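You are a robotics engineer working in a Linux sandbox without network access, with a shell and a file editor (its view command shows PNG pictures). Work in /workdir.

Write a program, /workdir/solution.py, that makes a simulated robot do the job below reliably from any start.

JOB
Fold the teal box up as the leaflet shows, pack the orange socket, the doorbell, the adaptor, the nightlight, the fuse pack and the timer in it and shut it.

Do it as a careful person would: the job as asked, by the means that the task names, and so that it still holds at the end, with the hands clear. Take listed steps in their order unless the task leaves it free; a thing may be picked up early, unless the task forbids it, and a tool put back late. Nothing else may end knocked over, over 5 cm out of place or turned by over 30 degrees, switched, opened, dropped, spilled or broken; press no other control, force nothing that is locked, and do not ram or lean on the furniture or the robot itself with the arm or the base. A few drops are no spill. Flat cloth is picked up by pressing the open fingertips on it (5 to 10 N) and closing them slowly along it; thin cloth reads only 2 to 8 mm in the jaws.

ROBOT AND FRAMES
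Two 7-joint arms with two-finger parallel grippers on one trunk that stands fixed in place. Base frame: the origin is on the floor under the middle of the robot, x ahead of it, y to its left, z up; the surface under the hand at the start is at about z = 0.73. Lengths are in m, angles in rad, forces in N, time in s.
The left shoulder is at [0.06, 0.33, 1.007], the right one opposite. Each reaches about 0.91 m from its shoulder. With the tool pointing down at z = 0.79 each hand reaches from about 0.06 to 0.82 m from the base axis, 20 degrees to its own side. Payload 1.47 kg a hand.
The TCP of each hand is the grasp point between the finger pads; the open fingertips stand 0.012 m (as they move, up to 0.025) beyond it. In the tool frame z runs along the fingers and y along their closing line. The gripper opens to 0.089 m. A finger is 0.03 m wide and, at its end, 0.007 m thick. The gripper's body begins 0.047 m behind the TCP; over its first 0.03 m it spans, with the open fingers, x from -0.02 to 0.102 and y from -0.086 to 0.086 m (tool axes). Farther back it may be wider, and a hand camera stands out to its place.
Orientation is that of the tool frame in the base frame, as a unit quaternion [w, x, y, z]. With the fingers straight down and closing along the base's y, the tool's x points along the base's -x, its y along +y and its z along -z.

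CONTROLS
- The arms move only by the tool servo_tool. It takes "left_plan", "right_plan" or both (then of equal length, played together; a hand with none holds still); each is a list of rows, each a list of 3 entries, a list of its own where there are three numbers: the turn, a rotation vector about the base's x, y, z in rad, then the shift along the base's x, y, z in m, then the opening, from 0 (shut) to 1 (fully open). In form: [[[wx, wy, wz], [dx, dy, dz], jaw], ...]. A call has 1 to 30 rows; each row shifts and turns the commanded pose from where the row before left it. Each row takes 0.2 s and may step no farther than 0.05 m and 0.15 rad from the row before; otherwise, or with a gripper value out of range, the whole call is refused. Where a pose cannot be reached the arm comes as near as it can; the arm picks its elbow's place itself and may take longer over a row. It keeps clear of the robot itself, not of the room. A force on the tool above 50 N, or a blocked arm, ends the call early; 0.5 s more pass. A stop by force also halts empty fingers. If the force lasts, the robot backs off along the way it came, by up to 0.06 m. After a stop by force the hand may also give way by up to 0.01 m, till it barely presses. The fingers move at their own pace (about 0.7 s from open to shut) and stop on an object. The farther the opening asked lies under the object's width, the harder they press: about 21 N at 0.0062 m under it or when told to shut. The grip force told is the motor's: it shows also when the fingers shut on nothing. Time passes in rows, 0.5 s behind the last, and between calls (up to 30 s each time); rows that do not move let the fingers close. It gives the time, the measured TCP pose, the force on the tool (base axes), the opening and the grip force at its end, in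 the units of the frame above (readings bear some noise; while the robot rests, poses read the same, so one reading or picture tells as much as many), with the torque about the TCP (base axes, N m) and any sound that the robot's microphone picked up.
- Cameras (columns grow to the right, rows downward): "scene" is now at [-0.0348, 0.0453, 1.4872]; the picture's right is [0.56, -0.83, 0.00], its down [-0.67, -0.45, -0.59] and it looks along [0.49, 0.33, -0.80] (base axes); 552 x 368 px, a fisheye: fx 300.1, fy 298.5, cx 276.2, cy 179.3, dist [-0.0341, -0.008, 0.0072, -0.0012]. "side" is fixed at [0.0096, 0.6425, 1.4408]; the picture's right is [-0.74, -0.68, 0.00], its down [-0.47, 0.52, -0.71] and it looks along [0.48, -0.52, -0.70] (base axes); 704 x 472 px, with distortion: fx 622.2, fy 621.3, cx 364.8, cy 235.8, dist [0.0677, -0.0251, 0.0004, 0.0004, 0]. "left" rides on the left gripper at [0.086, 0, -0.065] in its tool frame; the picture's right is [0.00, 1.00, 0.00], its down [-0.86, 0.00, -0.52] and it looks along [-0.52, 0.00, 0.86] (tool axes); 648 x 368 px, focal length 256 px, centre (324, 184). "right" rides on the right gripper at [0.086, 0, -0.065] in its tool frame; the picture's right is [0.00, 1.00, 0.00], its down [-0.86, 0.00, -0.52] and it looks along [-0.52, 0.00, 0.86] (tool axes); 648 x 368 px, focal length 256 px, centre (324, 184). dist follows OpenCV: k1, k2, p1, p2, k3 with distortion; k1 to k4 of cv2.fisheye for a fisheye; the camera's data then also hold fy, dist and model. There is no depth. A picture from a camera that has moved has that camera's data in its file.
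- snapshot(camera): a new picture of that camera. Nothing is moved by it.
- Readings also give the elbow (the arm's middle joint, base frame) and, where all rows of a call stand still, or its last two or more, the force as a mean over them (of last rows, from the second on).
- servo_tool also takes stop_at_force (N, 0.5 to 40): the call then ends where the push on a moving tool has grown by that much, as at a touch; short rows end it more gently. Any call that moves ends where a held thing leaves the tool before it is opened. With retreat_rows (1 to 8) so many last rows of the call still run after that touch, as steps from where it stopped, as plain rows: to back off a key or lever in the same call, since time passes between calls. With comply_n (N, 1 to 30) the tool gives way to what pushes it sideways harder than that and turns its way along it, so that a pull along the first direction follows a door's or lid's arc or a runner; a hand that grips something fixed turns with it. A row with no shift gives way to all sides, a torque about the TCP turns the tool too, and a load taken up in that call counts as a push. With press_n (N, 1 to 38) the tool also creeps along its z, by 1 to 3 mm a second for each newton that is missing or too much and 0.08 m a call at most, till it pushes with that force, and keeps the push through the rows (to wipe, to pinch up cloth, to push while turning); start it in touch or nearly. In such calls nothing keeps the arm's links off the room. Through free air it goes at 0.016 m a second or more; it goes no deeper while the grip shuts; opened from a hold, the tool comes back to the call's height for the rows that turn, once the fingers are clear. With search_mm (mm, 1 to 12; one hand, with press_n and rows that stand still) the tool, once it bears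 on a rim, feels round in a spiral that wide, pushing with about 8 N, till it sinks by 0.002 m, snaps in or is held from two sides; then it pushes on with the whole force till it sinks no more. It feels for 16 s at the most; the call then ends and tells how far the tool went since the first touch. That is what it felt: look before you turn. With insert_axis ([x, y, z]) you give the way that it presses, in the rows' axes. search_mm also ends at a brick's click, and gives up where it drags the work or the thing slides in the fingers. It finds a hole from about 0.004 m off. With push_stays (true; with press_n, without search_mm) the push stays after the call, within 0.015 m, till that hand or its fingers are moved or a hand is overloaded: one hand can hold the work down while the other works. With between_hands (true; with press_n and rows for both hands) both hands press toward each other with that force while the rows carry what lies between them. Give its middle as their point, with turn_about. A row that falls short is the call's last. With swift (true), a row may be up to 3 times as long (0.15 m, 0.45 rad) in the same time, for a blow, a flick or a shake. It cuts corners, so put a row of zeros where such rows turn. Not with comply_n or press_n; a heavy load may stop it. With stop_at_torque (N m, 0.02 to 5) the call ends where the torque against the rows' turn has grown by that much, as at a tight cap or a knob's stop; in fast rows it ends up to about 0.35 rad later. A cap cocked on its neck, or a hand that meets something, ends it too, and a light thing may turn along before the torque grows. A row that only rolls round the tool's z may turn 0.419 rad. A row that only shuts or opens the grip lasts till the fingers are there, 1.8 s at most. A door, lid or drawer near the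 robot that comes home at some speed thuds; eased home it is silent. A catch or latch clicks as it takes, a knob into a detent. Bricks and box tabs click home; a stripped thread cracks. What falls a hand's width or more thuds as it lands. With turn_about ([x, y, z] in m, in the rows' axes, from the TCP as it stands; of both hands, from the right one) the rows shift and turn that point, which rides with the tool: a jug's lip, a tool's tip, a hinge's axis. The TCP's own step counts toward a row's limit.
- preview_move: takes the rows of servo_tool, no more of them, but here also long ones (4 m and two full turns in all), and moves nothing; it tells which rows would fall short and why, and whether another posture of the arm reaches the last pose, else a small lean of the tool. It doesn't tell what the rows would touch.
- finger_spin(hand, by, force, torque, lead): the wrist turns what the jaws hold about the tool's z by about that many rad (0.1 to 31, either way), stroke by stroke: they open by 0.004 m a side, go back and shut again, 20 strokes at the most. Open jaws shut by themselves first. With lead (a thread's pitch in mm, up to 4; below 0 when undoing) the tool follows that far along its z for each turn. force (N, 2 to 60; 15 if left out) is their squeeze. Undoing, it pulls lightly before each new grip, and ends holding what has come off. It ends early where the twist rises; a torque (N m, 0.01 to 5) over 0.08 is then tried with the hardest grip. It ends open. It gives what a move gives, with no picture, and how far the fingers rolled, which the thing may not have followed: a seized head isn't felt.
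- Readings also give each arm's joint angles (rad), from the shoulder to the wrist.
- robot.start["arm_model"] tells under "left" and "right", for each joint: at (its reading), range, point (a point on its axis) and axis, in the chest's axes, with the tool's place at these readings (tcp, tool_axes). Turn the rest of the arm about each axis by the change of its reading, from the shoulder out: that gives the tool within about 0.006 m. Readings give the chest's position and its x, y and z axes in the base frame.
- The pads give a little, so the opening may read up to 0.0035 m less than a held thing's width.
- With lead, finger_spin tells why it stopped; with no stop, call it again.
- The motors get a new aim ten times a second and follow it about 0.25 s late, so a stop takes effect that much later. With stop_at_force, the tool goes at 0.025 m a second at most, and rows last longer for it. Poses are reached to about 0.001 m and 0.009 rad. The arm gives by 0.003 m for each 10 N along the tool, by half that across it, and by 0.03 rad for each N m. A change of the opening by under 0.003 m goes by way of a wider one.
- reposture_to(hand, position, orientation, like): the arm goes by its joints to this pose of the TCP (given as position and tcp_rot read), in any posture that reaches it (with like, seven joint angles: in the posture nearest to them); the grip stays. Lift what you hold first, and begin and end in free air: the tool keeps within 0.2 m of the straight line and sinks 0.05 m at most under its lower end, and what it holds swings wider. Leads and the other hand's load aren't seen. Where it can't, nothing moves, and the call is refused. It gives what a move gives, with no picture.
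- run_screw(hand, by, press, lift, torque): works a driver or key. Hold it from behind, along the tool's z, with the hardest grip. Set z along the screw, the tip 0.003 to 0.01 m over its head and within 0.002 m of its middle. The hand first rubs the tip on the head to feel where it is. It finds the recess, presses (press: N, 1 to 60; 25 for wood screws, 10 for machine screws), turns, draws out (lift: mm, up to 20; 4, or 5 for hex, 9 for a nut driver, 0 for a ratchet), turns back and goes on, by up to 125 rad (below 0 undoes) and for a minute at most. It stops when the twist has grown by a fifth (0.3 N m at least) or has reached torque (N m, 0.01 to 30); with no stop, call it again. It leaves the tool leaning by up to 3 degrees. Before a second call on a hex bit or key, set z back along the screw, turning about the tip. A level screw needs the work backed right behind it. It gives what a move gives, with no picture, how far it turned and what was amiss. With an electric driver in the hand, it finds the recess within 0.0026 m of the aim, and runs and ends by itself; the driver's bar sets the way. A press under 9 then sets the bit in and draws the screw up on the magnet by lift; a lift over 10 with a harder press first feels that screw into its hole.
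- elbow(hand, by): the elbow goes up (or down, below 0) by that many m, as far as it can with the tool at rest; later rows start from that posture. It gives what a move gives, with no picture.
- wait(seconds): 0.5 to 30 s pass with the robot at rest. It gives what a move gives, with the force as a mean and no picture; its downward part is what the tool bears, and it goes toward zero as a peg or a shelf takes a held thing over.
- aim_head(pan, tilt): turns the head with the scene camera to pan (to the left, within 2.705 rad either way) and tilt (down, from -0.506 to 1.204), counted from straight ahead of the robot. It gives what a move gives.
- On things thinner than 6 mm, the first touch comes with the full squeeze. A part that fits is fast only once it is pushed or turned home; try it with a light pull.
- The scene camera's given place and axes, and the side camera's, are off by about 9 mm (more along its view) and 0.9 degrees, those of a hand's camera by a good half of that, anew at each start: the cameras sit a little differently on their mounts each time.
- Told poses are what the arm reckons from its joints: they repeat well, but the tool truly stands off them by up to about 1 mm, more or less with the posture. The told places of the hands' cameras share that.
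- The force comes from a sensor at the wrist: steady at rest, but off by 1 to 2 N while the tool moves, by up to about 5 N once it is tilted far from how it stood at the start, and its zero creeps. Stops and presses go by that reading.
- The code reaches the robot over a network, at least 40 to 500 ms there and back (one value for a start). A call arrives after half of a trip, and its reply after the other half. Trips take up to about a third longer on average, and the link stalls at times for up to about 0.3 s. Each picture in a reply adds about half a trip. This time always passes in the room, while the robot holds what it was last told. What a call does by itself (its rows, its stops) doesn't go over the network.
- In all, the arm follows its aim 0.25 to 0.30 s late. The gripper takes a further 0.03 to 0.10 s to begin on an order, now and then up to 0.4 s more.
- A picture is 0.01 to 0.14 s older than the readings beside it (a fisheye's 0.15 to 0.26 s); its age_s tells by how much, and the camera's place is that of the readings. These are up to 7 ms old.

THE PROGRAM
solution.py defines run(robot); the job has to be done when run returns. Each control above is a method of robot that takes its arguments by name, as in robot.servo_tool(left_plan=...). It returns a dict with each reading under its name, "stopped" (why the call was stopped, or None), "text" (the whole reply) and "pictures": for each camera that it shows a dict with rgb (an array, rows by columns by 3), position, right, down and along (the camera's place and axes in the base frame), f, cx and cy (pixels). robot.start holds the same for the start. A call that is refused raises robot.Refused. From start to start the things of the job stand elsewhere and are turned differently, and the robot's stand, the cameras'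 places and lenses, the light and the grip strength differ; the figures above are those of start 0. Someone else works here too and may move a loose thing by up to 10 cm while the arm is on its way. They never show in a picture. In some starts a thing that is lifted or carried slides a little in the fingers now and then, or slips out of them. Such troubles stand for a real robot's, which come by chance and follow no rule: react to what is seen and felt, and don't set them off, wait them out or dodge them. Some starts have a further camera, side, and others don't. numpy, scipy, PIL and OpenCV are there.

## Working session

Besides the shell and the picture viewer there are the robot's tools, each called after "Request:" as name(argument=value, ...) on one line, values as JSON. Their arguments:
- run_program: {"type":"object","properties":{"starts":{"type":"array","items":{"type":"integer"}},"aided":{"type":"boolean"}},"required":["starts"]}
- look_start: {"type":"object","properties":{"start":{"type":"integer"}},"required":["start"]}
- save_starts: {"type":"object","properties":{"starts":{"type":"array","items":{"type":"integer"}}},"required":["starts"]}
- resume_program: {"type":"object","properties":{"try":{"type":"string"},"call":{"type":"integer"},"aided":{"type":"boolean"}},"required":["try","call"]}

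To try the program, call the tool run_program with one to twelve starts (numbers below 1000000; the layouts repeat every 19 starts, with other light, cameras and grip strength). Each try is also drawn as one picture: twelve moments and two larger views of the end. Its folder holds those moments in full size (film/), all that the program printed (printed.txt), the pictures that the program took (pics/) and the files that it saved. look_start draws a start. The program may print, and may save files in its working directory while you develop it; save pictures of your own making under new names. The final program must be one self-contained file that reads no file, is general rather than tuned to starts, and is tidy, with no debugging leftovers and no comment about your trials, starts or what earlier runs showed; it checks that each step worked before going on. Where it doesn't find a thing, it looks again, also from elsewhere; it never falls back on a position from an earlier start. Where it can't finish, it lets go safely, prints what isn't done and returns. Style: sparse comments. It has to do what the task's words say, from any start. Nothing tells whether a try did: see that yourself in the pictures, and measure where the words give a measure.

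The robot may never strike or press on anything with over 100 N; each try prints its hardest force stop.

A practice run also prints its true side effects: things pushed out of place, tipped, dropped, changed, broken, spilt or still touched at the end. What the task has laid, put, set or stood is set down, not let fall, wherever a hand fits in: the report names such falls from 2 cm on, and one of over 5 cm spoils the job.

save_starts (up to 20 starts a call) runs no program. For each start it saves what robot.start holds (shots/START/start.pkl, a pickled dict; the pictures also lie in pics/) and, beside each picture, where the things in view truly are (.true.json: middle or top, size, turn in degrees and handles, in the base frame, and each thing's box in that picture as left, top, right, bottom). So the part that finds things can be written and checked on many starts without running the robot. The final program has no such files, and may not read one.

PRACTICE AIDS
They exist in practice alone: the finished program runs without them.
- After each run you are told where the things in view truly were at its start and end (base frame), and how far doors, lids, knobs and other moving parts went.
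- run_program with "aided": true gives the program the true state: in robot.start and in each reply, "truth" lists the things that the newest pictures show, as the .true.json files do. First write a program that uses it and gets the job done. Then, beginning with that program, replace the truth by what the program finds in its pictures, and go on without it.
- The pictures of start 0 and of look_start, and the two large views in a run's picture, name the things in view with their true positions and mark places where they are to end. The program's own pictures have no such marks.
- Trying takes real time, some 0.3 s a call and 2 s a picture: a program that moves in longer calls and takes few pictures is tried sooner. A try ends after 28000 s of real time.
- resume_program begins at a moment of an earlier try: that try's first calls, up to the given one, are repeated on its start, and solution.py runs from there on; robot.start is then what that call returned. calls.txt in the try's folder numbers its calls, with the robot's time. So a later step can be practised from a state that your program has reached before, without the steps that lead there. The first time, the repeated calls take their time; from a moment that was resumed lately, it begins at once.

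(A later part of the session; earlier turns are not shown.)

```bash
cd /workdir && cat dev/table.py && cat dev/core.py
```

```text
PLAN = np.mgrid[0.1:0.95:0.005, -0.55:0.6:0.005, 0:1].transpose(1, 2, 3, 0)[:, :, 0] + (0, 0, TABLE)

# The front leaf and the open left end of the leaflet, counted from its left foot.
TENT = np.array([(0.42 * z, -y, z) for y in range(0, 470, 10) for z in range(0, 280, 10)]
                + [(x, 0, z) for z in range(0, 270, 10) for x in np.arange(0.42 * z + 10, 228 - 0.42 * z, 10)])


class Table:
    """The bare table top on PLAN, its near edge, and the leaflet that stands at the back of it."""

    def __init__(self, views, card):
        votes = np.array([view.vote('wood', PLAN) * sample(view.clear, view.pixels(PLAN)) for view in views])
        covered = np.isfinite(card.hits(card.box.point((0, 0, 1e4)), PLAN.reshape(-1, 3))).reshape(PLAN.shape[:2])
        self.bare = cv2.morphologyEx(((votes.max(0) > 0) | covered).astype(np.uint8), cv2.MORPH_CLOSE, disc(3))
        x, y = PLAN[:, 0, 0], PLAN[0, :, 1]
        self.edge = np.median(x[cv2.morphologyEx(self.bare, cv2.MORPH_OPEN, disc(5)).argmax(0)][abs(y - 0.1) < 0.35])
        paper = (votes.min(0) < 0) & (self.bare == 0) & (x > self.edge + 0.2)[:, None]
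        paper = cv2.morphologyEx(paper.astype(np.uint8), cv2.MORPH_OPEN, disc(13))
        foot = np.where(paper.any(0) & (y > -0.4), x[paper.argmax(0)] - 0.0025, np.inf)
        lines = [(at, slope) for at in np.arange(self.edge + 0.23, 0.93, 0.003) for slope in np.arange(-0.5, 0.5, 0.02)]
        on = max((abs(at + slope * y - foot) < 0.006 for at, slope in lines), key=np.sum)
        if on.sum() < 30:
            raise Failed('the leaflet was not found')
        on &= abs(y - np.median(y[on])) < 0.3
        self.line = np.polyfit(y[on], foot[on], 1)
        left = y[np.flatnonzero(np.convolve(on, np.ones(9), 'same') > 6).max()] + 0.035
        self.leaflet = Frame.on_table(self.foot(left), left, -np.degrees(np.arctan(self.line[0]))).point(TENT)

    def foot(self, y):
        return np.polyval(self.line, y)

    def clear(self, pose, approach=0):
        """Whether the hand stays off the leaflet in this pose and on so many mm of the way there."""
        return all(clearance(drawn_back(pose, back), self.leaflet) > 3 for back in range(0, approach + 1, 40))

    def setback(self, pose):
        """How far toward the robot the pose has to be moved to be off the leaflet."""
        return next(by for by in range(0, 1000, 4) if self.clear(drawn_in(pose, by)))


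def folding_place(table):
    x = min(max(0.45, table.edge + 0.16), table.foot(np.array([0, 0.1])).min() - 0.205)
    return Frame.on_table(x, 0, 0)


def packing_place(table):
    x = min(0.38, table.foot(np.array([-0.17, 0.15])).min() - 0.235)
    return Frame.on_table(max(x, table.edge + 0.078), 0, 90)
import re
from collections import namedtuple
from contextlib import suppress
from functools import cached_property, partial
from itertools import product

import cv2
import numpy as np
from scipy.linalg import block_diag
from scipy.ndimage import binary_fill_holes, gaussian_filter, label, map_coordinates, maximum_filter1d
from scipy.optimize import least_squares
from scipy.spatial import KDTree
from scipy.spatial.transform import Rotation

HANDS = ('left', 'right')
SIDE = {'left': 1, 'right': -1}
FULL_GAP = 88.8
TABLE = 0.73
CARD, UPPER_LAYER = 3, 24

Pose = namedtuple('Pose', 'p axes gap')


class Failed(Exception):
    pass


class Slipped(Failed):
    pass


def sin(a):
    return np.sin(np.radians(a))


def cos(a):
    return np.cos(np.radians(a))


def turn(x=0., y=0., z=0.):
    return Rotation.from_rotvec(np.radians([x, y, z])).as_matrix()


def aim(az, lean_x=0., lean_y=0.):
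    """Axes of a hand that points down, its camera at azimuth az, its wrist leaning along x and y."""
    return turn(-lean_y, lean_x) @ turn(z=az) @ np.diag([1., -1., -1.])


def tip_depth(gap):
    """How far the fingertips stand beyond the TCP, in mm."""
    return np.sqrt(55 ** 2 - (gap / 2 - 8.9) ** 2) - 30


class Frame:
    """A frame whose own coordinates are in mm."""

    def __init__(self, origin, axes):
        self.origin, self.axes = np.array(origin, float), axes

    @classmethod
    def on_table(cls, x, y, yaw):
        return cls((x, y, TABLE), turn(z=yaw))

    @property
    def yaw(self):
        return np.degrees(np.arctan2(self.axes[1, 0], self.axes[0, 0]))

    def point(self, p):
        return self.origin + np.asarray(p, float) @ self.axes.T / 1000

    def local(self, p):
        return (np.asarray(p) - self.origin) @ self.axes * 1000

    def sub(self, p, axes=np.eye(3)):
        return Frame(self.point(p), self.axes @ axes)

    def carried(self, old, new):
        """This frame after it has ridden with another from `old` to `new`."""
        return new.sub(old.local(self.origin), old.axes.T @ self.axes)

    def swung(self, p, axes):
        """This frame, turned about its point p."""
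        return self.sub(p, axes).sub(-np.asarray(p, float))

    def pose(self, p, axes, gap=0., at=(0, 0, 0), grip=False):
        """The pose that has the point `at` of the hand, counted from the middle of its fingertips, at p."""
        axes = self.axes @ axes
        off = np.array([at[0], at[1], at[2] + tip_depth(gap)]) / 1000
        return Pose(self.point(p) - axes @ off, axes, 0. if grip else gap)


def raised(pose, by):
    return pose._replace(p=pose.p + (0, 0, by / 1000))


def drawn_back(pose, by):
    return pose._replace(p=pose.p - pose.axes[:, 2] * by / 1000)


def drawn_in(pose, by):
    return pose._replace(p=pose.p - (by / 1000, 0, 0))


def wrist_of(hand, pose):
    """The wrist's place, counted from the shoulder."""
    return pose.p - 0.247 * pose.axes[:, 2] - (0.06, 0.33 * SIDE[hand], 1.007)


def within_reach(hand, pose):
    wrist = wrist_of(hand, pose)
    axial, radial = wrist @ pose.axes[:, 2], np.linalg.norm(np.cross(wrist, pose.axes[:, 2]))
    twist = angles_of(hand, pose)[0] - np.degrees(np.arctan2(wrist[1], wrist[0]))
    return np.hypot(axial, radial - 0.076) < 0.63 and np.linalg.norm(wrist) > 0.24 and abs(twist) < 150


def clearance(pose, points):
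    """Roughly how far the nearest of the points is from the hand, in mm."""
    x, y, z = Frame(pose.p, pose.axes).local(points).T
    behind = tip_depth(pose.gap) - z
    finger = pose.gap / 2 + 7 + 0.44 * np.maximum(behind, 0)
    parts = ((0, 16, finger, 0, 71), (0, 30, 60 + pose.gap / 3, 66, 130), (55, 52, 40, 68, 120), (0, 50, 50, 120, 320))
    return min(np.maximum.reduce([abs(x - middle) - deep, abs(y) - wide, start - behind, behind - end]).min()
               for middle, deep, wide, start, end in parts)


def angles_of(hand, pose, twist=0.):
    """Inverse of aim, with the azimuth on the turn that is nearest to this twist of the wrist."""
    up = -pose.axes[:, 2]
    flat = np.hypot(up[0], up[1])
    lean = up[:2] / max(flat, 1e-9) * np.degrees(np.arctan2(flat, up[2]))
    x = turn(-lean[1], lean[0]).T @ pose.axes[:, 0]
    wrist = wrist_of(hand, pose)
    middle = np.degrees(np.arctan2(wrist[1], wrist[0])) + twist
    az = (np.degrees(np.arctan2(x[1], x[0])) - middle + 180) % 360 - 180 + middle
    return np.array([az, *lean])


class Arms:
    def __init__(self, robot):
        self.robot, self.state, self.clicks = robot, robot.start, 0
        self.at, self.held = {}, {}
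        for hand in HANDS:
            self.at[hand] = self.measured(hand)

    def call(self, control, **arguments):
        try:
            reply = getattr(self.robot, control)(**arguments)
        except self.robot.Refused as refusal:
            raise Failed(f'a call was refused: {refusal}') from None
        self.clicks += ' '.join(re.findall(r'heard: (.*)', reply['text'])).count('click')
        if control != 'snapshot':
            self.state = reply
        return reply

    def measured(self, hand):
        w, x, y, z = self.state[hand + '_tcp_rot']
        gap = self.at[hand].gap if hand in self.at else min(self.gap(hand), FULL_GAP)
        return Pose(np.array(self.state[hand + '_position']), Rotation.from_quat([x, y, z, w]).as_matrix(), gap)

    def gap(self, hand):
        return self.state[hand + '_finger_gap'] * 1000

    def force(self, hand):
        return np.array(self.state[hand + '_ft_force'])

    def shifted(self, hand, by=(0, 0, 0), gap=None):
        now = self.at[hand]
        return Pose(now.p + np.asarray(by) / 1000, now.axes, now.gap if gap is None else gap)

    def spread(self, ways, step):
        """The poses of each row. Ways of equal length keep in step."""
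        legs = {}
        for hand, way in ways.items():
            way = [way] if isinstance(way, Pose) else list(way)
            ends = [self.at[hand]] + way
            twist = SIDE[hand] * np.degrees(self.state[hand + '_joint angles'][6]) / 2
            turns = [angles_of(hand, self.at[hand], twist)] + [angles_of(hand, pose) for pose in way]
            legs[hand] = [(a.p, b.p, s, t, b.gap) for a, b, s, t in zip(ends, ends[1:], turns, turns[1:])]
        counts = {hand: [int(np.ceil(max(1, np.linalg.norm(q - p) * 1000 / step,
                                         (abs(t[0] - s[0]) + np.linalg.norm((t - s)[1:])) / 8.1) - 1e-6))
                         for p, q, s, t, _ in leg] for hand, leg in legs.items()}
        if len({len(c) for c in counts.values()}) == 1:
            counts = dict.fromkeys(counts, np.max(list(counts.values()), axis=0))
        return {hand: [Pose(p + (q - p) * k / n, aim(*(s + (t - s) * k / n)), gap)
                       for (p, q, s, t, gap), n in zip(leg, counts[hand]) for k in range(1, n + 1)]
                for hand, leg in legs.items()}

    def rows(self, hand, poses):
        return [[Rotation.from_matrix(b.axes @ a.axes.T).as_rotvec().tolist(), (b.p - a.p).tolist(),
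                 float(np.clip(b.gap / FULL_GAP, 0, 1))] for a, b in zip([self.at[hand]] + poses, poses)]

    def raise_elbow(self, hand):
        """Rolling a hand drags its elbow aside, till in the end a joint runs out."""
        _, pitch, swivel = np.degrees(self.state[hand + '_joint angles'][:3])
        if abs(swivel) > 20 and abs(pitch) > 8:
            self.call('elbow', hand=hand, by=0.3)

    def swing(self, hand, pose, like):
        """Goes by the joints to a posture like this one, on ways where rows would flip the wrist over."""
        turned = np.roll(Rotation.from_matrix(pose.axes).as_quat(), 1)
        with suppress(Failed):
            self.call('reposture_to', hand=hand, position=pose.p.tolist(), orientation=turned.tolist(),
                      like=np.radians(like).tolist())
        self.at[hand] = self.measured(hand)

    def move(self, step=40., rest=1, in_air=False, **options):
        """Follows the ways given as left= and right=. Tells whether a touch ended the move."""
        ways = {hand: options.pop(hand) for hand in HANDS if hand in options}
        todo = self.spread(ways, step)
        length = max(map(len, todo.values())) + rest
        todo = {hand: poses + poses[-1:] * (length - len(poses)) for hand, poses in todo.items()}
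        hitches, count = 0, 15 if in_air else 30
        while any(todo.values()):
            self.call('servo_tool', **{hand + '_plan': self.rows(hand, poses[:count]) for hand, poses in todo.items()},
                      **options)
            text, stopped = self.state['text'], self.state['stopped']
            row = re.search(r'stopped in row (\d+)', text)
            done = int(row.group(1)) if stopped and row else count
            for hand, poses in todo.items():
                self.at[hand] = poses[:done][-1]
                if stopped or hand + ' hand out of reach' in text:
                    self.at[hand] = self.measured(hand)
            self.mind_holds()
            if stopped and 'held thing' in text and hitches < 12:
                hitches += 1
                todo = self.spread({hand: poses[max(done - 2, 0):] or poses[-1:] for hand, poses in todo.items()}, 48)
                length = max(map(len, todo.values()))
                todo = {hand: poses + poses[-1:] * (length - len(poses)) for hand, poses in todo.items()}
                continue
            if stopped and 'stop_at_force' in options and 'as much as was asked' in text:
                return True
            if stopped:
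                raise Failed('a move was stopped: ' + str(stopped))
            for hand, poses in todo.items():
                if np.linalg.norm(self.at[hand].p - poses[:count][-1].p) > 0.004:
                    raise Failed(f'the {hand} hand cannot reach its place')
            todo = {hand: poses[count:] for hand, poses in todo.items()}
            for hand in todo if in_air else ():
                self.raise_elbow(hand)
        return False

    def grasps(self, hand, least, most):
        """Whether the shut jaws hold something of such a width. If so, notes that and where it was taken."""
        if least < self.gap(hand) < most:
            self.held[hand] = self.at[hand]._replace(gap=self.gap(hand))
        return hand in self.held

    def mind_holds(self):
        for hand, taken in list(self.held.items()):
            if self.at[hand].gap or self.gap(hand) < taken.gap / 2:
                del self.held[hand]
                if not self.at[hand].gap:
                    raise Slipped(f'the {hand} hand has lost its hold')

    def both(self, way, **options):
        """Moves both hands; `way` gives each its way from its side, 1 for the left and -1 for the right."""
        return self.move(left=way(1), right=way(-1), **options)

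    def travel(self, **ways):
        """A move through free air, after which the hands' places are reckoned anew."""
        self.move(rest=2, in_air=True, **ways)
        self.at.update({hand: self.measured(hand) for hand in ways})

    def lifted(self, hand, height):
        """The pose straight above the present one with the TCP at least that high over the table."""
        return raised(self.at[hand], max(0, height - (self.at[hand].p[2] - TABLE) * 1000))

    def jaws(self, rest=2, **gaps):
        self.move(rest=rest, **{hand: self.shifted(hand, gap=gap) for hand, gap in gaps.items()})

    def wait(self, seconds):
        self.call('wait', seconds=seconds)
```

```bash
cd /workdir && cat dev/items.py
```

```text
Grip = namedtuple('Grip', 'az lean tilt spare rise shift room', defaults=(0, 0, 0))

# Where the middle of each body goes (u, v, yaw), how the jaws take it, and from how far it is pushed there.
SLOTS = {'nightlight': (41, -50, 0, 0, 27),
         'orange socket': (-36, -49.5, 0, 0, 27),
         'doorbell': (-5, 44.5, 0, 90, 0),
         'fuse pack': (-4, -0.5, 90, 0, 0),
         'adaptor': (-63, 4, 0, 0, 0),
         'timer': (59, 10, 180, 0, 0)}


def span_of(thing, grip):
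    return thing.length if grip.az % 180 else thing.width


def hand_at(thing, frame, grip, spare=None):
    """The hand's pose on a thing: open by `spare` mm more than it needs, or else gripping."""
    span = span_of(thing, grip)
    low = 16 * sin(abs(grip.lean)) + (span / 2 + 15) * sin(abs(grip.tilt))
    axes = turn(z=grip.az) @ aim(0, grip.lean, grip.tilt)
    return frame.pose((0, 0, max(9, 4 + low) + grip.rise), axes, span + (spare or 0), (grip.shift, 0, 0), spare is None)


def obstacles(job, but):
    things = [frame.point(job.things[name].shell) for name, frame in job.places.items() if name != but]
    walls = [job.card.frames[name].point(panel.rim) for name, panel in PANELS.items()]
    points = np.vstack([job.table.leaflet, *things, *walls])
    return points[points[:, 2] > TABLE + 0.008]


def best_grip(job, name, to_pack, missed=()):
    """The best grip on the thing where it lies, or None. To pack it, it has to lie flat and the hand to stand upright."""
    thing, frame, points = job.things[name], job.places[name], obstacles(job, name)
    tight = job.in_tray(frame.origin)
    least = -4 * (not thing.flat) if tight else 2 if to_pack else -9
    spares = (12,) if to_pack and not tight and name not in job.fallen else (12, 6)
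    if to_pack:
        grips = [Grip(SLOTS[name][3] + az, 0, 0, spare) for az in (0, 180) for spare in spares if thing.flat]
    elif thing.flat:
        grips = [Grip(az, lean, tilt, spare) for az in range(0, 360, 180 if thing.pins or thing.length > 70 else 90)
                 for lean in (0, -12, 12, -24, 24, -36) for tilt in (0, -10, 10) for spare in spares]
    else:
        grips = [Grip(az, lean, tilt, spare, rise) for az in range(0, 360, 180 if thing.length > 70 else 90)
                 for lean in (0, -15, 15) for tilt in (0, -10, 10) for spare in (18, 8)
                 for rise in np.arange(0, max(thing.height - 19, 1), 14)]
    if tight and not to_pack:
        grips = [grip._replace(shift=shift) for grip in grips for shift in (0, -10, 10)]
    ranked = []
    for grip in grips:
        pose = hand_at(thing, frame, grip, grip.spare)
        room = clearance(pose, points)
        if room > least and within_reach('left', pose) and within_reach('left', drawn_back(pose, 120)):
            cost = abs(grip.lean) + 4 * abs(grip.tilt) + abs(angles_of('left', pose)[0] + 20) / 20 + 2 * grip.rise
            cost += (0 if thing.flat else span_of(thing, grip)) + 40 * max(0, 2 - room) + 3 * abs(grip.shift)
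            cost += 60 * sum((grip.az - old.az) % 180 == 0 and grip.rise == old.rise for old in missed)
            ranked.append((cost - 2 * min(room, 12) - 1.5 * grip.spare, grip._replace(room=room)))
    return min(ranked)[1] if ranked else None


def close_in(job, name, grip, looks):
    """Brings the open hand over the thing, looking at it on the way. Tells whether it still lies as it did."""
    for back in (120, 42)[:looks]:
        last = job.places[name]
        pose = drawn_back(hand_at(job.things[name], last, grip, grip.spare), back)
        job.travel(left=job.way_to(pose, 150) if back > 42 else pose)
        if not job.things[name].flat:
            return True
        if not job.spot_close(name, job.view('left')):
            job.look_again(name)
            return False
        thing, now = job.things[name], job.places[name]
        if not thing.pins and cos(now.yaw - last.yaw) < 0:
            now = job.places[name] = now.sub((0, 0, 0), turn(z=180))
        if np.linalg.norm(now.origin - last.origin) > 0.012 or cos(now.yaw - last.yaw) < cos(12):
            return False
    return clearance(hand_at(thing, now, grip, grip.spare), obstacles(job, name)) > min(grip.room - 3, 0)


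def grasp(job, name, grip):
    """Lowers the hand and shuts it. A fallen thing is taken as it comes, and may prove not to lie flat."""
    thing, frame, fallen = job.things[name], job.places[name], name in job.fallen
    pose, span = hand_at(thing, frame, grip, grip.spare), span_of(thing, grip)
    job.move(left=[drawn_back(pose, back) for back in ((40, 25) if thing.flat else (100, 70))], step=15, rest=0)
    touched = job.move(left=pose, stop_at_force=5)
    if fallen or not touched:
        job.move(left=raised(job.at['left'], 4)._replace(gap=0.) if touched else hand_at(thing, frame, grip), rest=3)
        fits = not touched and span - 5.5 < job.gap('left') < span + 3.5
        if (fits or fallen) and job.grasps('left', 14, FULL_GAP):
            if not (fits and thing.flat):
                held = job.gap('left') + 3
                job.things[name] = thing.toppled(*((held, thing.width) if grip.az % 180 else (thing.length, held)), 38)
            return True
        job.jaws(left=pose.gap)
    job.move(left=drawn_back(pose, 45), step=15)
    return False


def take(job, name, to_pack):
    """Picks the thing up and gives the grip, or None if no such grip takes it from where it lies."""
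    missed = []
    for attempt in range(6):
        grip = best_grip(job, name, to_pack, missed)
        if grip is None or attempt and grip.room < 0 and job.things[name].flat:
            return None
        if close_in(job, name, grip, 1 if attempt in (3, 5) else 2):
            if grasp(job, name, grip):
                return grip
            missed.append(grip)
            if not job.things[name].flat:
                job.look_again(name)


def carry(job, name, pose, height):
    """Takes the held thing there over the bare table, round the other things where it can."""
    way = job.way_to(pose, height)
    leg = len(way) - 1 if job.in_tray(way[0].p) else 1
    start, end = way[leg - 1], way[leg]
    grid, tall = PLAN[::4, ::4].reshape(-1, 3), obstacles(job, name)
    x, y, _ = grid.T
    inner = (x > max(0.3, job.table.edge + 0.05)) & (y < 0.47) & (y > min(start.p[1], end.p[1]) - 0.03)
    turns = np.vstack([(start.p + end.p) / 2, grid[inner & job.on_table(grid)]])
    turns[:, 2] = turns[0, 2]
    tall, cost = KDTree(tall[tall[:, 2] > TABLE + 0.07, :2]), 0
    for point in (start.p, end.p):
        passed = np.linspace(point, turns, 16)
        risk = np.clip((job.things[name].length / 2 + 20 - job.room_around(name, passed)) / 25, 0, 1)
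        risk += np.maximum(0.125 - tall.query(passed[..., :2])[0], 0) * 200
        cost += np.linalg.norm(turns - point, axis=1) * (1 + 6 * risk.mean(0))
    middle = Pose(turns[cost.argmin()], aim(*(angles_of('left', start) + angles_of('left', end)) / 2), 0.)
    if cost.argmin() and within_reach('left', middle) and not job.in_tray(end.p):
        way.insert(leg, middle)
    job.travel(left=way)


def set_down(job, name, grip, frame):
    """Lowers the held thing till it touches and lets go, unless it has met something well above its place."""
    thing = job.things[name]
    pose = hand_at(thing, frame, grip)
    job.move(left=raised(pose, 28 if thing.flat else 55), step=15, rest=0)
    job.move(left=raised(pose, -4), stop_at_force=4)
    if job.at['left'].p[2] > pose.p[2] + 0.013 and thing.flat:
        return False
    job.jaws(left=span_of(thing, grip) + 4)
    job.move(left=drawn_back(job.at['left'], 28), step=15, rest=0)
    job.places[name] = frame
    return True


def in_the_way(job, points):
    """Whether any of the points lies where the blank is, or where it will slide and be folded."""
    corners = [job.box.point([(u, v, 0) for u in (-150, 150) for v in (-330, 205)]),
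               folding_place(job.table).point([(u, v, 0) for u in (-330, 330) for v in (-400, 225)])]
    zone = cv2.convexHull(np.vstack(corners)[:, :2].astype(np.float32))
    return any(cv2.pointPolygonTest(zone, tuple(p[:2]), False) > 0 for p in points)


def free_spot(job, name, grip):
    """A place out of the way of the folding, with room around it for the fingers."""
    thing, points, start = job.things[name], obstacles(job, name), job.places[name].origin
    points = points[points[:, 1] > 0.1]
    room = cv2.distanceTransform(job.table.bare, cv2.DIST_L2, 3) * 0.005
    x, y = PLAN[..., 0], PLAN[..., 1]
    usable = (y > 0.27) & (y < 0.46) & (x > max(0.3, job.table.edge + 0.05)) & (x < 0.72) & (room > 0.02)
    upright = Grip(SLOTS[name][3] + grip.az // 180 * 180, 0, 0, 12)
    ranked = [(-99, None)]
    for point in PLAN[::3, ::3][usable[::3, ::3]]:
        for az in (0, -45, -90, 45) if thing.flat else (0,):
            frame = Frame(point, turn(z=az - grip.az))
            poses, shell = [hand_at(thing, frame, g, 12) for g in (grip, upright)], frame.point(thing.shell[::3])
            if not (within_reach('left', poses[0]) and np.linalg.norm(wrist_of('left', poses[1])) > 0.25):
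                continue
            if in_the_way(job, shell - (0, 0.012, 0)):
                continue
            apart = np.linalg.norm(shell[:, None] - points[::2], axis=2).min() * 1000
            worth = min(apart - 8, 30, *(clearance(pose, points) + 10 for pose in poses))
            ranked.append((worth - 40 * np.linalg.norm(point - start) - 300 * max(0, point[1] - 0.42), frame))
    worth, frame = likeliest(ranked)
    if worth < -5:
        raise Failed(f'there is no room to put the {name} aside')
    return frame


def put_aside(job, name, grip=None):
    """Sets the thing down on a free spot; a toppled one on the slant, so that it sinks onto a broad face."""
    grip = grip or take(job, name, False)
    if grip is None:
        return
    thing, height = job.things[name], (job.at['left'].p[2] - TABLE) * 1000
    grip = grip._replace(tilt=0) if thing.flat else Grip(grip.az, 0, -45, 12)
    for attempt in range(3):
        goal = free_spot(job, name, grip)
        carry(job, name, raised(hand_at(thing, goal, grip), 35 if thing.flat else 55),
              height + (75 if job.in_tray(job.at['left'].p, 50) else 38))
        if set_down(job, name, grip, goal):
            return job.look_again(name)
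        job.table.bare[np.linalg.norm(PLAN - goal.origin, axis=2) < 0.04] = 0
    raise Failed(f'the {name} could not be put aside')


def shove(job, name):
    """Pushes a thing that the jaws can't get round out from between the others. Tells whether there was a way."""
    thing, frame, points = job.things[name], job.places[name], obstacles(job, name)
    ranked = [(-99, None)]
    for az, by, turned in product(range(0, 360, 90), (25, 40, 55), (90, -90)):
        along = frame.sub((0, 0, 0), turn(z=az))
        behind = along.local(frame.point(thing.shell))[:, 0].min() - 11
        way = [along.pose((behind + x, 0, 7), aim(turned)) for x in (-6, by, by - 5)]
        passed = [frame.carried(along, along.sub((x, 0, 0))) for x in (by / 4, by / 2, by)]
        x, y, _ = passed[-1].origin
        if (job.table.edge + 0.05 < x < max(0.68, frame.origin[0]) and y < 0.47 and clearance(way[0], points) > 0
                and all(within_reach('left', pose) for pose in way)):
            room = max(clearance(hand_at(thing, passed[-1], Grip(a, 0, 0, 12), 12), points) for a in (0, 180))
            hit = min(0, *(job.room_around(name, place.point(thing.shell)).min() for place in passed))
            awkward = abs(angles_of('left', way[0])[0] + 20) / 90
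            ranked.append((min(room, 8) + 2 * hit - by / 20 - awkward, (way, passed[-1])))
    merit, plan = likeliest(ranked)
    if merit < -20:
        return False
    way, job.places[name] = plan
    job.travel(left=job.way_to(raised(way[0], 50), 80))
    if not job.move(left=way[0], stop_at_force=4):
        job.move(left=way[1:], stop_at_force=8)
    job.look_again(name)
    return True


def make_room(job, name):
    """Puts the thing aside or, if it is hemmed in, a neighbour that is easier to grip."""
    grips = {other: (best_grip(job, other, False), apart) for other, apart in job.neighbours(name).items()}
    ease, other = max((min(grip.room, 2) - 10 * apart if grip else -99, other) for other, (grip, apart) in grips.items())
    if ease > -1 or job.in_tray(job.places[name].origin) or not shove(job, name):
        handle(job, put_aside, other)


def handle(job, action, name):
    try:
        action(job, name)
    except Slipped:
        job.fallen.add(name)
        job.things[name] = THINGS[name]
        job.places[name] = Frame.on_table(*job.at['left'].p[:2], job.places[name].yaw)
        job.look_again(name)


def misplaced(job):
    """The things that lie in the way, or can't be packed from where they lie."""
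    return [name for name, frame in job.places.items()
            if best_grip(job, name, True) is None or in_the_way(job, frame.point(job.things[name].shell))]


def clear_space(job):
    def ease(name):
        grip = best_grip(job, name, False)
        return min(grip.room, 2) if grip else -99, job.places[name].origin[1]
    for attempt in range(10):
        names = misplaced(job)
        if not names:
            return
        make_room(job, max(names, key=ease))


def space_cleared(job):
    return not misplaced(job)


def choose_slot(job, name, grip, blocked):
    """The thing's slot in the box's frame and its push: near its own if there is room, else elsewhere, at need on top."""
    def room(frame):
        pose = hand_at(thing, frame, grip, 4)
        return min(thing.beside(frame, lying).min(), clearance(pose, around)) if within_reach('left', pose) else -99

    def room_on_top(frame):
        feet = frame.point([(x * thing.length, y * thing.width, 0) for x in (-0.25, 0.25) for y in (-0.25, 0.25)])
        borne = np.any([job.things[other].beside(job.places[other], feet) < 0 for other in job.packed], 0).all()
        above = lying[lying[:, 2] > frame.origin[2] + 0.002]
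        pose = hand_at(thing, frame, grip, 4)
        return min(thing.beside(frame, above).min(initial=9), clearance(pose, around)) if borne else -99

    def options(z, turns=(0, 90, 180, 270), span=200, step=3):
        judge, front, cost = (room, 60, 0) if z == CARD else (room_on_top, 35, 4)
        for turned in turns:
            low, high = np.sort(thing.shell @ turn(z=turned).T, 0)[[0, -1]]
            for x, y in product(np.arange(max(-81 - low[0], u - span), min(81.5 - high[0], u + span), step),
                                np.arange(max(-63 - low[1], v - span), min(front - high[1], v + span), step)):
                tried = any(np.linalg.norm(np.subtract(place, (x, y, z))) < 5 * len(blocked) - 5 for place in blocked)
                space = 0 if tried else judge(job.box.sub((x, y, z), turn(z=turned)))
                if space > 1:
                    yield min(space, 5) - cost - np.hypot(x - u, y - v) / 20, ((x, y, z), turned, 0)
    thing, (u, v, yaw, _, push) = THINGS[name], SLOTS[name]
    if not job.packed:
        return (u, v, CARD), yaw, push
    around = obstacles(job, name)
    around = around[np.linalg.norm(around - job.box.origin, axis=1) < 0.25]
    lying = np.vstack([job.places[other].point(points) for other in job.packed
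                       for points in (job.things[other].top, job.things[other].shell)])
    own = job.box.sub((u, v, CARD), turn(z=yaw))
    if push and len(blocked) < 2 and min(room(own.sub((0, push, 0))), thing.beside(own, lying).min()) > -1.5:
        return (u, v, CARD), yaw, push
    ranked = list(options(CARD, [yaw], 6, 1)) or [*options(CARD), *options(UPPER_LAYER)]
    if not ranked:
        raise Failed(f'there is no room in the box for the {name}')
    return likeliest(ranked)[1]


def push_home(job, name, slot, by):
    thing, axes = THINGS[name], job.at['left'].axes

    def finger(off, z):
        return slot.pose((thing.pins / 4, thing.width / 2 + 12 + off, z), slot.axes.T @ axes)
    job.move(left=[finger(by + 7, 37)] * 2 + [finger(by + 7, 9)], step=15)
    job.move(left=finger(0, 9), step=5)
    job.move(left=[finger(5, 11), finger(5, 35)], step=15, rest=0)


def pack(job, name, blocked):
    """Notes the thing as packed if it is then seen in its slot, and the slot as blocked if it doesn't go down."""
    thing, grip = THINGS[name], take(job, name, True)
    if grip is None:
        return make_room(job, name) if best_grip(job, name, False) or not job.in_tray(job.places[name].origin) else None
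    if not job.things[name].flat:
        return put_aside(job, name, grip)
    place, yaw, push = choose_slot(job, name, grip, blocked)
    above = hand_at(thing, job.box.sub(place, turn(z=yaw)).sub((0, push, 68 - place[2])), grip)
    carry(job, name, above, 70 + (job.places[name].origin[2] - TABLE) * 1000)
    job.measure({})
    slot, box = job.box.sub(place, turn(z=yaw)), job.box
    if not set_down(job, name, grip, slot.sub((0, push, 0))):
        blocked.append(place)
        job.put_back('left')
        return job.look_again(name)
    if push:
        push_home(job, name, slot, push)
    views = job.views_from(left=job.lifted('left', 150)._replace(gap=FULL_GAP))
    job.measure({}, views=views + [job.view('right')])
    slot = job.places[name] = slot.carried(box, job.box)
    if not job.spot(name, views, close=True):
        job.fallen.add(name)
        job.look_again(name)
    if job.things[name].flat and thing.beside(slot, job.places[name].point(thing.shell)).max() < 6:
        job.packed.append(name)


def lets_lid_pass(job, name):
    u, v, z = job.box.local(job.places[name].point(job.things[name].shell)).T
    return abs(u).max() < 85 and abs(v).max() < 66 and z.max() < 48


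def pack_all(job):
    job.travel(right=job.box.pose((-270, 20, 200), aim(180), FULL_GAP))
    for name in SLOTS:
        blocked = []
        for attempt in range(10):
            if name in job.packed:
                break
            handle(job, partial(pack, blocked=blocked), name)
            may_stay = attempt > 4 and lets_lid_pass(job, name) or attempt == 9 and job.in_tray(job.places[name].origin)
            if may_stay and name not in job.packed:
                job.packed.append(name)
        if name not in job.packed:
            raise Failed(f'the {name} could not be packed')
```

```bash
cd /workdir && cat dev/fold.py
```

```text
HAND = {1: 'left', -1: 'right'}
SIDES, WINGS = [('side', 1), ('side', -1)], [('wing', 1), ('wing', -1)]
EARS = [('ear', su, sv) for sv in (1, -1) for su in (1, -1)]


def facing(s, outward=0, lean=30):
    """Axes of the hand on side s, leaning away from the other hand, with its camera toward it."""
    return aim(-90 * s, outward * s, lean * s)


def look_down(job, scans, *states):
    return job.look({hand: job.box.pose((0, 125 * s, 105), facing(s, lean=38), FULL_GAP) for s, hand in HAND.items()},
                    scans, SIDES + EARS, states)


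def slide_blank(job):
    """Holds the blank between fingers at both its ends and slides it."""
    def stop(box, s, out, z=None):
        v = (176.5 if s > 0 else 301.6) + 16 + out
        return box.pose((0, s * v, levels[s] if z is None else z), facing(s, lean=0), 36)
    box, goal, levels = job.box, folding_place(job.table), {}
    job.travel(**{hand: [job.lifted(hand, 150), stop(box, s, -35, 130), stop(box, s, -35, 15)] for s, hand in HAND.items()})
    for s, hand in HAND.items():
        job.move(**{hand: stop(box, s, -35, -6)}, stop_at_force=3)
        levels[s] = box.local(job.at[hand].p)[2] - tip_depth(36) - 2.6
    job.both(lambda s: [stop(box, s, -35, 12), stop(box, s, 7, 12), stop(box, s, 7), stop(box, s, -2)], step=12)
    count = int(max(np.linalg.norm(goal.origin - box.origin) / 0.01, abs(goal.yaw - box.yaw) / 2)) + 2
    way = [Frame(box.origin + k * (goal.origin - box.origin), turn(z=box.yaw + k * (goal.yaw - box.yaw)))
           for k in np.linspace(0, 1, count)]
    job.both(lambda s: [stop(frame, s, -2) for frame in way] + [stop(goal, s, 7), stop(goal, s, 7, 20)], step=20)
    job.card = Card(goal)


def stands_at(job, goal):
    return np.linalg.norm(job.box.origin - goal.origin) < 0.014 and abs(job.box.yaw - goal.yaw) < 5


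def blank_placed(job):
    look_down(job, {})
    return stands_at(job, folding_place(job.table))


def lift_sides(job):
    """Squeezes the blank between two pads, which then rise with the edges of the side walls."""
    def pad(s, u, z):
        return box.pose((u * s, 0, z), facing(s, 8, 35), 44.4, at=(-15, -22.2, -1.5))

    def height(s):
        return (job.measured(HAND[s]).p[2] - pad(s, 0, 0).p[2]) * 1000

    def squeeze():
        return (job.force('left') - job.force('right')) @ box.axes[:, 0] / 2
    box = job.box
    job.travel(**{hand: [pad(s, 147, 70), pad(s, 147, 12)] for s, hand in HAND.items()})
    for s, hand in HAND.items():
        job.move(**{hand: pad(s, 147, -8)}, stop_at_force=3)
    floor = {s: height(s) + 0.3 for s in HAND}
    job.both(lambda s: pad(s, 147, floor[s]))
    zero, u, sag, last = squeeze(), 140, {1: 0, -1: 0}, 0
    for force, z in ((0, 0), (6, 0), (10, 0), (14, 5), (19, 7), (21, 9), (20, 14), (17, 20), (13, 26), (9, 33)):
        if force:
            u -= (force - squeeze() + zero) / 1.5 + np.sqrt(48.5 ** 2 - last ** 2) - np.sqrt(48.5 ** 2 - z ** 2)
        job.both(lambda s: pad(s, max(u, 112), floor[s] + z + sag[s]), step=10, rest=0)
        last = z
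        for s in HAND if force else ():
            sag[s] += 0.9 * (floor[s] + z - height(s))
    job.both(lambda s: pad(s, 147, floor[s] + 20), step=10)


def fold_sides(job):
    def pad(s, angle, out=0, up=0):
        if angle <= 90:
            u, z = 89.9 + 48.5 * cos(angle) + 1.5 * sin(angle), 48.5 * sin(angle) - 8.5
        else:
            u, z = 91.5 + 38 * cos(angle) + 1.5 * sin(angle), 1.5 + 38 * sin(angle) - 1.5 * cos(angle)
        axes = facing(s, np.interp(angle, [0, 90, 160], [14, 10, 20]))
        return box.pose(((u + out) * s, 0, max(z, 5) + up), axes, 32, at=(-15, -16, -1.5))
    box = job.box
    job.travel(**{hand: [pad(s, 18, 10, 75), pad(s, 18, 10, 20)] for s, hand in HAND.items()})
    job.both(lambda s: [pad(s, 18, 9)] + [pad(s, angle) for angle in np.linspace(18, 140, 22)], rest=2)
    job.wait(30)
    job.both(lambda s: [pad(s, angle) for angle in range(140, 65, -8)] + [pad(s, 68, 5, 70)])


def sides_stand(job, usual, least):
    """At the near side wall the right wrist stands nearly straight and may have flipped, so it is swung back."""
    job.move(left=job.lifted('left', 130), right=job.lifted('right', 130))
    job.swing('right', job.box.pose((0, -150, 130), facing(-1, lean=38)), (15, 0, 0, 145, 60, 42, -123))
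    angles = look_down(job, dict.fromkeys(SIDES, range(0, usual + 30, 5)), dict.fromkeys(SIDES, usual))
    return min(angles[name] for name in SIDES) > least


def fold_ear(job, su, sv):
    """One hand holds the side wall while the other sweeps its ear inward, beyond square."""
    def holder(u, v, z, gap=40, **how):
        return box.pose((u * su, -v * sv, z), facing(-sv), gap, **how)

    def finger(u, v, z=28.7):
        return box.swung((u * su, v * sv, 48), turn(y=lean)).pose((u * su, v * sv, z), facing(sv))

    def sweep(angle):
        return finger(91.5 - 36 * sin(angle) + 1.5 * cos(angle) + 9 * np.tanh(4 * cos(angle)),
                      71 + 36 * cos(angle) + 1.5 * sin(angle) + 13 * np.tanh(2.5 * sin(angle)))
    box, folding, holding = job.box, HAND[sv], HAND[-sv]
    most = (150 if sv > 0 else 160) + 5 * (job.card.angles['ear', su, sv] > 45)
    lean = np.clip(200 * (0.29 - box.point((126 * su, 0, 0))[0]), 0, 12)
    job.travel(**{holding: holder(93, 40, 100), folding: finger(126, 105, 100)})
    job.move(**{holding: [holder(93, 30, 50), holder(91.5, 30, 25)], folding: [finger(126, 105, 50), finger(126, 105)]},
             step=20)
    job.move(**{holding: holder(91.5, 30, 25, 3, grip=True)}, rest=3)
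    job.move(**{folding: [sweep(angle) for angle in np.linspace(0, most, 20)]}, rest=2)
    if sv < 0:
        job.wait(15)
    job.move(**{folding: [sweep(angle) for angle in range(most, 60, -12)] + [finger(60, 115, 100)]})
    job.move(**{holding: [holder(91.5, 30, 25)] * 4 + [holder(91.5, 40, 100)]})


def ear_in(job, su, sv):
    """A front ear has to stay a little short of square, a back ear a little beyond."""
    name, (usual, least) = ('ear', su, sv), (77, 62) if sv > 0 else (96, 89)
    return look_down(job, {name: range(0, 121, 5)}, {name: usual})[name] > least


def side_grip(box, u, v, z, gap=3, **how):
    return box.pose((u, v, z), aim(-90, 0, -22), gap, **how)


def inner_tip(box, v, z, gap, lean=0, **how):
    """The left hand with the tip of the finger on the tray's side at this place."""
    return box.pose((0, v, z), aim(0, 0, lean), gap, at=(0, gap / 2, 0), **how)


def roll_front(job):
    """Raises the front wall from below, rolls it over the ears and pinches the inner wall against it."""
    def knuckle(v, z, lean=30):
        return box.pose((0, v, z), aim(0, 0, lean), at=(0, 13, -13.3))

    def behind(angle):
        lean, share = np.interp(angle, [45, 100], [30, 10]), np.interp(angle, [45, 70], [0, 1])
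        edge = knuckle(74.5 + 97 * cos(angle), 1.5 + 97 * sin(angle), lean)
        face = box.pose((0, 74.5 + 80 * cos(angle) + 1.5 * sin(angle), 1.5 + 80 * sin(angle) - 1.5 * cos(angle)),
                        aim(0, 0, lean), at=(0, 7, 0.7))
        return edge._replace(p=edge.p + share * (face.p - edge.p))
    box, job.clicks = job.box, 0
    holder, tip = partial(side_grip, box), partial(inner_tip, box)
    job.travel(right=[box.pose((60, -130, 130), aim(-90), 40), holder(93, -32, 120, 40)],
               left=[box.pose((0, 190, 130), aim(0)), knuckle(190, 80)])
    job.move(right=[holder(93, -22, 50, 40), holder(91.5, -22, 25, 40)], left=knuckle(190, 21), step=20)
    job.move(right=holder(91.5, -22, 25, grip=True), rest=3)
    if not job.grasps('right', 1.2, 6):
        raise Failed('the side wall was missed')
    job.move(right=holder(88.5, -22, 60, grip=True), step=15)
    job.move(left=behind(12), step=8)
    slid = job.move(left=[behind(angle) for angle in range(16, 45, 4)], right=holder(91.5, -22, 25, grip=True),
                    step=8, stop_at_force=9)
    job.held.clear()
    if slid:
        raise Failed('the tray has slid in the jaws')
    job.move(left=[behind(angle) for angle in range(50, 101, 5)])
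    job.move(left=[tip(58, 78, 0, 8), tip(50, 72, 0, 6), tip(44, 65, 0, 3), tip(40, 58, 0), tip(39, 56, 0, -3)])
    job.move(left=[tip(39, 56, gap, -3) for gap in range(8, 57, 8)], rest=2)
    job.move(left=[tip(39, 51, 56), tip(39, 45, 56)])
    job.move(left=[tip(39, 43, 45), tip(40, 38, 41), tip(42, 32, 38)])
    job.move(left=[tip(45, 26, 35), tip(47, 20, 32), tip(48, 13, 32), tip(49, 7, 32)])
    job.move(left=[tip(52, 7.5, 26), tip(55, 8, 21, grip=True)], rest=4)
    for k in range(1, 5):
        job.move(left=tip(55 + 2 * k, 8 + k, 21 - 2 * k, grip=True), rest=3)
    if not 6 < job.gap('left') < 12:
        raise Failed('the inner wall does not close against the front wall')


def fold_front(job):
    """Light strokes down the double wall push its tabs into their slots, where they click; a press seats them."""
    def astride(z, gap):
        return inner_tip(job.box, 65.3, z, 9)._replace(gap=gap)

    def on_top(z):
        return job.box.pose((0, 70.5, z), aim(0))
    if job.card.angles['top'] > 45 and job.card.angles['front'] > 80:
        take_front(job)
    else:
        roll_front(job)
    for squeeze in (7.5, 7, 6):
        if job.clicks < 2:
            job.move(left=[astride(12, 18)] * 3 + [astride(22, 18), astride(22, 13), astride(22, squeeze)], step=8, rest=4)
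            job.move(left=astride(8, squeeze), step=2, rest=3)
            job.jaws(left=18)
    job.jaws(left=40, right=40, rest=3)
    job.move(left=job.shifted('left', (0, 0, 60)), right=job.lifted('right', 145))
    if job.clicks:
        job.move(left=[on_top(70)] * 4 + [on_top(62)])
        job.move(left=on_top(30), stop_at_force=25)


def front_locked(job):
    locked = {'front': 89.5, 'top': 87, 'inner': 92, **dict.fromkeys(SIDES + EARS[:2], 89)}
    poses = {hand: job.box.pose((0, v, 130), aim(90 * SIDE[hand]), FULL_GAP) for hand, v in zip(HANDS, (100, -130))}
    angles = job.look(poses, {'front': range(0, 96, 5)}, SIDES + EARS[2:], (locked, {'front': 45, 'top': 60, 'inner': 50}))
    return angles['front'] > 85 and angles['top'] > 70 and job.clicks > 0


def look_at_lid(job, scans, state, v=-170):
    return job.look({'left': job.box.pose((0, 80, 160), aim(90, 0, 20), FULL_GAP),
                     'right': job.box.pose((50, v, 250), aim(0), FULL_GAP)},
                    {'back': range(0, 71, 3), **scans}, ['lid'], (state,))


def tipped(box, angle):
    return box.swung((0, 76, 0), turn(x=-angle))


def front_grip(box, gap=9, up=0, lean=0):
    """The left hand astride the front wall; it grips unless a gap is given."""
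    return box.pose((lean * (1.3 + up / 52), 71.5, 16 + abs(lean) / 4 + up), aim(0, lean), gap, grip=gap == 9)


def take_front(job, lean=0):
    box = job.box
    job.travel(left=[job.lifted('left', 130), front_grip(box, 40, 100, lean), front_grip(box, 40, 45, lean)])
    job.move(left=[front_grip(box, gap, 0, lean) for gap in (40, 20, 9)], step=20, rest=3)
    if not job.grasps('left', 6, 13):
        raise Failed('the front wall was missed')


def leave_front(job, lean=0):
    job.move(left=[front_grip(job.box, 36, 0, lean)] * 4 + [front_grip(job.box, 36, 50, lean)], step=20, rest=0)


def fold_back(job):
    """Tips the tray till a finger fits under the flap, and with it swings the lid and the back wall up."""
    def knuckle(v, z):
        return box.pose((0, v, z), aim(0, 0, -45), at=(0, -13, -13.3))

    def behind(angle):
        along, across = np.array([0, -cos(angle), sin(angle)]), np.array([0, -sin(angle), -cos(angle)])
        hinge = (0, -74, 1.5) + 1.5 * across
        edge = knuckle(*(hinge + 212 * along)[1:])
        face = box.pose(hinge + np.interp(angle, [60, 90], [195, 165]) * along, aim(0, 0, -45), at=(0, -7, 0.7))
        return edge._replace(p=edge.p + np.interp(angle, [45, 70], [0, 1]) * (face.p - edge.p))
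    box = job.box
    job.travel(right=[box.pose((0, -250, 150), aim(0)), knuckle(-325, 80)])
    job.move(right=knuckle(-325, 28), step=20)
    take_front(job)
    job.move(left=[front_grip(tipped(box, angle)) for angle in (2, 4, 6, 8)])
    job.move(right=behind(7), step=12)
    job.move(left=[front_grip(tipped(box, angle)) for angle in (6, 4, 2, 0)], right=[behind(a) for a in range(10, 41, 5)])
    job.move(right=[behind(angle) for angle in range(45, 106, 5)])
    job.wait(30)
    job.move(right=[behind(angle) for angle in range(100, 39, -10)])
    job.move(right=[knuckle(-290, 130), knuckle(-330, 200)])
    leave_front(job)


def back_up(job):
    return look_at_lid(job, {'lid': range(-4, 41, 4)}, {'back': 44, 'lid': 7})['back'] > 30


def lid_frame(box, back, lid):
    """Origin in the lid's hinge, x along it, y out of the lid's inner face, z toward the flap."""
    return box.sub((0, -74 - 49 * cos(back), 1.5 + 49 * sin(back)), turn(x=90 - lid))


def flap_frame(lid, angle):
    return lid.sub((0, 0, 138), turn(x=-angle))


def wing_frame(lid, su, angle):
    return lid.swung((87 * su, 0, 0), turn(z=su * angle))


def fold_wings(job):
    """Tips the tray till the lid stands upright, and rolls each wing inward in the jaws."""
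    def held(angle, gap=3, out=0, behind=0):
        return wing_frame(lid, su, angle).pose((su * (112 + out), -behind, 96 + out / 3), aim(90 - 90 * su, 20 * su),
                                               gap, grip=gap == 3)
    box, angles = job.box, job.card.angles
    job.travel(right=box.pose((0, -330, 250), aim(0)))
    take_front(job)
    job.move(left=[front_grip(tipped(box, angle)) for angle in range(5, 41, 5)])
    for su in (su for su in (1, -1) if angles['wing', su] < 35):
        x = min(0.40 - 0.04 * su, job.table.foot(np.array([-0.15, 0.1])).min() - (0.24 if su > 0 else 0.13))
        shown = tipped(Frame((x, -0.05, TABLE + 0.02), np.eye(3)), 40)
        lid, start = lid_frame(shown, angles['back'] + 2, angles['back'] + angles['lid'] + 2), angles['wing', su]
        job.move(left=front_grip(shown), step=15)
        job.travel(right=[held(0, 60, 0, 130), held(0, 60, 45, 80), held(start, 60, 45)])
        job.move(right=held(start, 60), step=25)
        job.move(right=[held(start, gap) for gap in (45, 30, 15, 3)], rest=3)
        job.move(right=[held(angle) for angle in np.linspace(start, 108, 17)], rest=2)
        job.move(right=[held(angle) for angle in np.linspace(108, 55, 9)])
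        job.move(right=[held(55, 20)] * 3 + [held(55, 20, 45), held(0, 20, 45), held(0, 20, 45, 80), held(0, 20, 0, 130)])
    job.travel(right=box.pose((0, -310, 230), aim(0)))
    job.move(left=[front_grip(tipped(box, angle)) for angle in range(40, -1, -5)], step=15)
    leave_front(job)


def wings_in(job):
    angles = look_at_lid(job, dict.fromkeys(WINGS, range(0, 91, 6)), dict.fromkeys(WINGS, 55))
    return min(angles[name] for name in WINGS) > 35


def fold_flap(job):
    def held(angle, gap=3, out=10):
        share = angle / 115
        lid = lid_frame(box, back - 11 * share, back + job.card.angles['lid'] - 5 * share)
        return flap_frame(lid, angle).pose((0, 0, out), aim(0), gap, grip=gap == 3)
    box, back, start = job.box, job.card.angles['back'], job.card.angles['flap']
    take_front(job, -30)
    job.travel(right=[box.pose((0, -330, 250), aim(0), 60), held(start, 60, 70)])
    job.move(right=held(start, 60), step=20)
    job.move(right=[held(start, gap) for gap in (45, 30, 15, 3)], rest=3)
    job.move(right=[held(angle) for angle in np.linspace(start, 115, 20)], rest=5)
    job.move(right=[held(angle) for angle in np.linspace(115, 60, 10)])
    job.move(right=[held(60, 40)] * 4 + [held(60, 40, 70), box.pose((0, -200, 260), aim(0), 40)], step=20)
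    leave_front(job, -30)


def flap_in(job):
    return look_at_lid(job, {'flap': range(0, 91, 6)}, {'back': 39, 'flap': 60}, -260)['flap'] > 40


def turn_box(job):
    """Carries the box by its front wall to where that wall faces the robot."""
    box, goal = job.box, packing_place(job.table)
    job.travel(right=over(0.35, -0.44, 270, -90))
    take_front(job, -30)
    way = [Frame(box.origin + k * (goal.origin - box.origin) + (0, 0, 0.004), turn(z=box.yaw + k * (goal.yaw - box.yaw)))
           for k in np.linspace(0, 1, 16)]
    job.move(left=[front_grip(frame, lean=-30) for frame in way + [goal]], step=15)
    job.settle(Card(goal, job.card.angles))
    leave_front(job, -30)


def look_across(job, scans, states=()):
    return job.look({hand: job.box.pose((170 * s, 0, 180), aim(90 - 90 * s), FULL_GAP) for s, hand in HAND.items()},
                    scans, ['back', 'lid'], states)


def box_turned(job):
    look_across(job, {})
    return stands_at(job, packing_place(job.table))


def all_packed(job):
    look_across(job, {})
    return len(job.packed) == len(THINGS)


def lower_lid(job):
    """Each hand pushes a wing beyond square and, with the lid's edge in its fork, leads it into the tray."""
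    def fork(su, lid_angle, wing=99, off=0, up=0):
        lid = lid_frame(box, min(89, back + (lid_angle - first) * 0.8), lid_angle)
        axes = aim(90 - su * np.interp(lid_angle, [51, 110], [125, 120]), 18 * su,
                   np.interp(lid_angle, [51, 110, 160], [-23, 0, 8]))
        gap = np.interp(lid_angle, [51, 65, 80, 125, 145, 162], [39, 32, 30, 31, 38, 40])
        gap += np.interp(lid_angle - first, [0, 14], [12, 0]) + off / 2
        p = wing_frame(lid, su, wing).point((su * (87 + np.interp(lid_angle, [145, 162], [24, 14])), -1.5, 100))
        return box.pose(box.local(p) + (su * off, 0, up), axes, gap, at=(-16, -su * gap / 2, 0))
    if job.box.origin[0] < packing_place(job.table).origin[0] - 0.03:
        turn_box(job)
        look_across(job, {})
    box, back = job.box, job.card.angles['back']
    first = back + job.card.angles['lid']
    job.travel(**{hand: [fork(s, first, 55, 40, 110), fork(s, first, 55, 40)] for s, hand in HAND.items()})
    job.both(lambda s: [fork(s, first, wing) for wing in np.linspace(55, 99, 8)], step=8, rest=2)
    job.both(lambda s: [fork(s, angle) for angle in np.linspace(first, 126, 21)[1:]], rest=2)
    if job.both(lambda s: [fork(s, angle) for angle in range(129, 163, 3)], stop_at_force=8):
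        job.both(lambda s: [fork(s, angle) for angle in range(130, 79, -5)] + [fork(s, 80, 55), fork(s, 80, 55, 40)], step=15)
        raise Failed('a wing does not go into the tray')
    job.wait(20)
    job.both(lambda s: [fork(s, 162, off=6, up=up) for up in (0, 8, 16)] + [fork(s, 162, off=30, up=70)], step=8)


def lid_turn(job):
    """How far the lid has come round from lying flat; at 180 degrees it is shut."""
    return job.card.angles['back'] + job.card.angles['lid']


def lid_beyond(job, least):
    states = [{'back': back, 'lid': lid, 'flap': flap, **dict.fromkeys(WINGS, wing)}
              for back, lid, flap, wing in ((45, 20, 61, 56), (90, 63, 61, 88), (88, 91, 88, 88))]
    look_across(job, {'lid': range(0, 96, 5)}, states)
    return lid_turn(job) > least


def tuck_flap(job):
    """The right hand holds the lid ajar and backs the box, the left bends the flap in and presses the lid down."""
    def brace(ajar, off=0):
        top, foot = box.local(lid_frame(box, 90, 180 - ajar).point((0, -1.5, 68))), np.array([0, -75.5 - off, 28])
        d = top - foot
        return box.pose((top + foot) / 2, aim(180, 0, -np.degrees(np.arctan2(d[2], d[1]))), min(np.linalg.norm(d), FULL_GAP))

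    def tuck(ajar, angle, off=0):
        flap = flap_frame(lid_frame(box, 90, 180 - ajar), angle)
        axes = aim(90, 20, np.interp(angle, [60, 100], [35, 18]))
        return box.pose(box.local(flap.point((0, -1.5 - off, 19))), axes, at=(-16, 0, 0))

    def top(z, u=0):
        return box.pose((u, 48, z), aim(90))
    if lid_turn(job) < 135:
        lower_lid(job)
        if not lid_beyond(job, 135):
            raise Failed('the lid does not stay down')
    box, ajar = job.box, np.clip(182 - lid_turn(job), 14, 22)
    if lid_turn(job) < 170:
        above = brace(30, 6)
        job.travel(left=box.pose((40, 110, 190), aim(90, 20, 30)),
                   right=[above._replace(p=above.p + (0, -0.05, 0.13)), raised(above, 50)])
        job.swing('left', job.at['left'], (112, -50, -57, 160, -73, 54, -57))
        job.move(right=[above, brace(ajar + 5, 3), brace(ajar + 2), brace(ajar)], step=8)
        job.move(left=[tuck(ajar, 60, 25)] + [tuck(ajar, angle) for angle in range(60, 133, 4)], step=15, rest=3)
        lower = np.linspace(ajar, 14, 5)[1:]
        job.move(left=[tuck(angle, 132) for angle in lower], right=[brace(angle) for angle in lower], rest=2)
        away = tuck(14, 112)._replace(p=tuck(14, 112).p + box.axes @ (0, 0.025, 0.008))
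        job.move(left=[tuck(14, angle) for angle in range(120, 87, -8)] + [away, raised(away, 50)], step=10)
    job.move(left=[top(130), top(98)])
    if job.move(left=top(52), stop_at_force=10) and box.local(job.at['left'].p)[2] - tip_depth(0) > 60:
        raise Failed('the flap does not go in')
    job.wait(30)
    job.move(left=[top(57), top(120), top(140, 130)], step=12,
             right=[job.shifted('right', box.axes @ by) for by in ((0, -12, 12), (0, -30, 100), (-130, -30, 120))])
```

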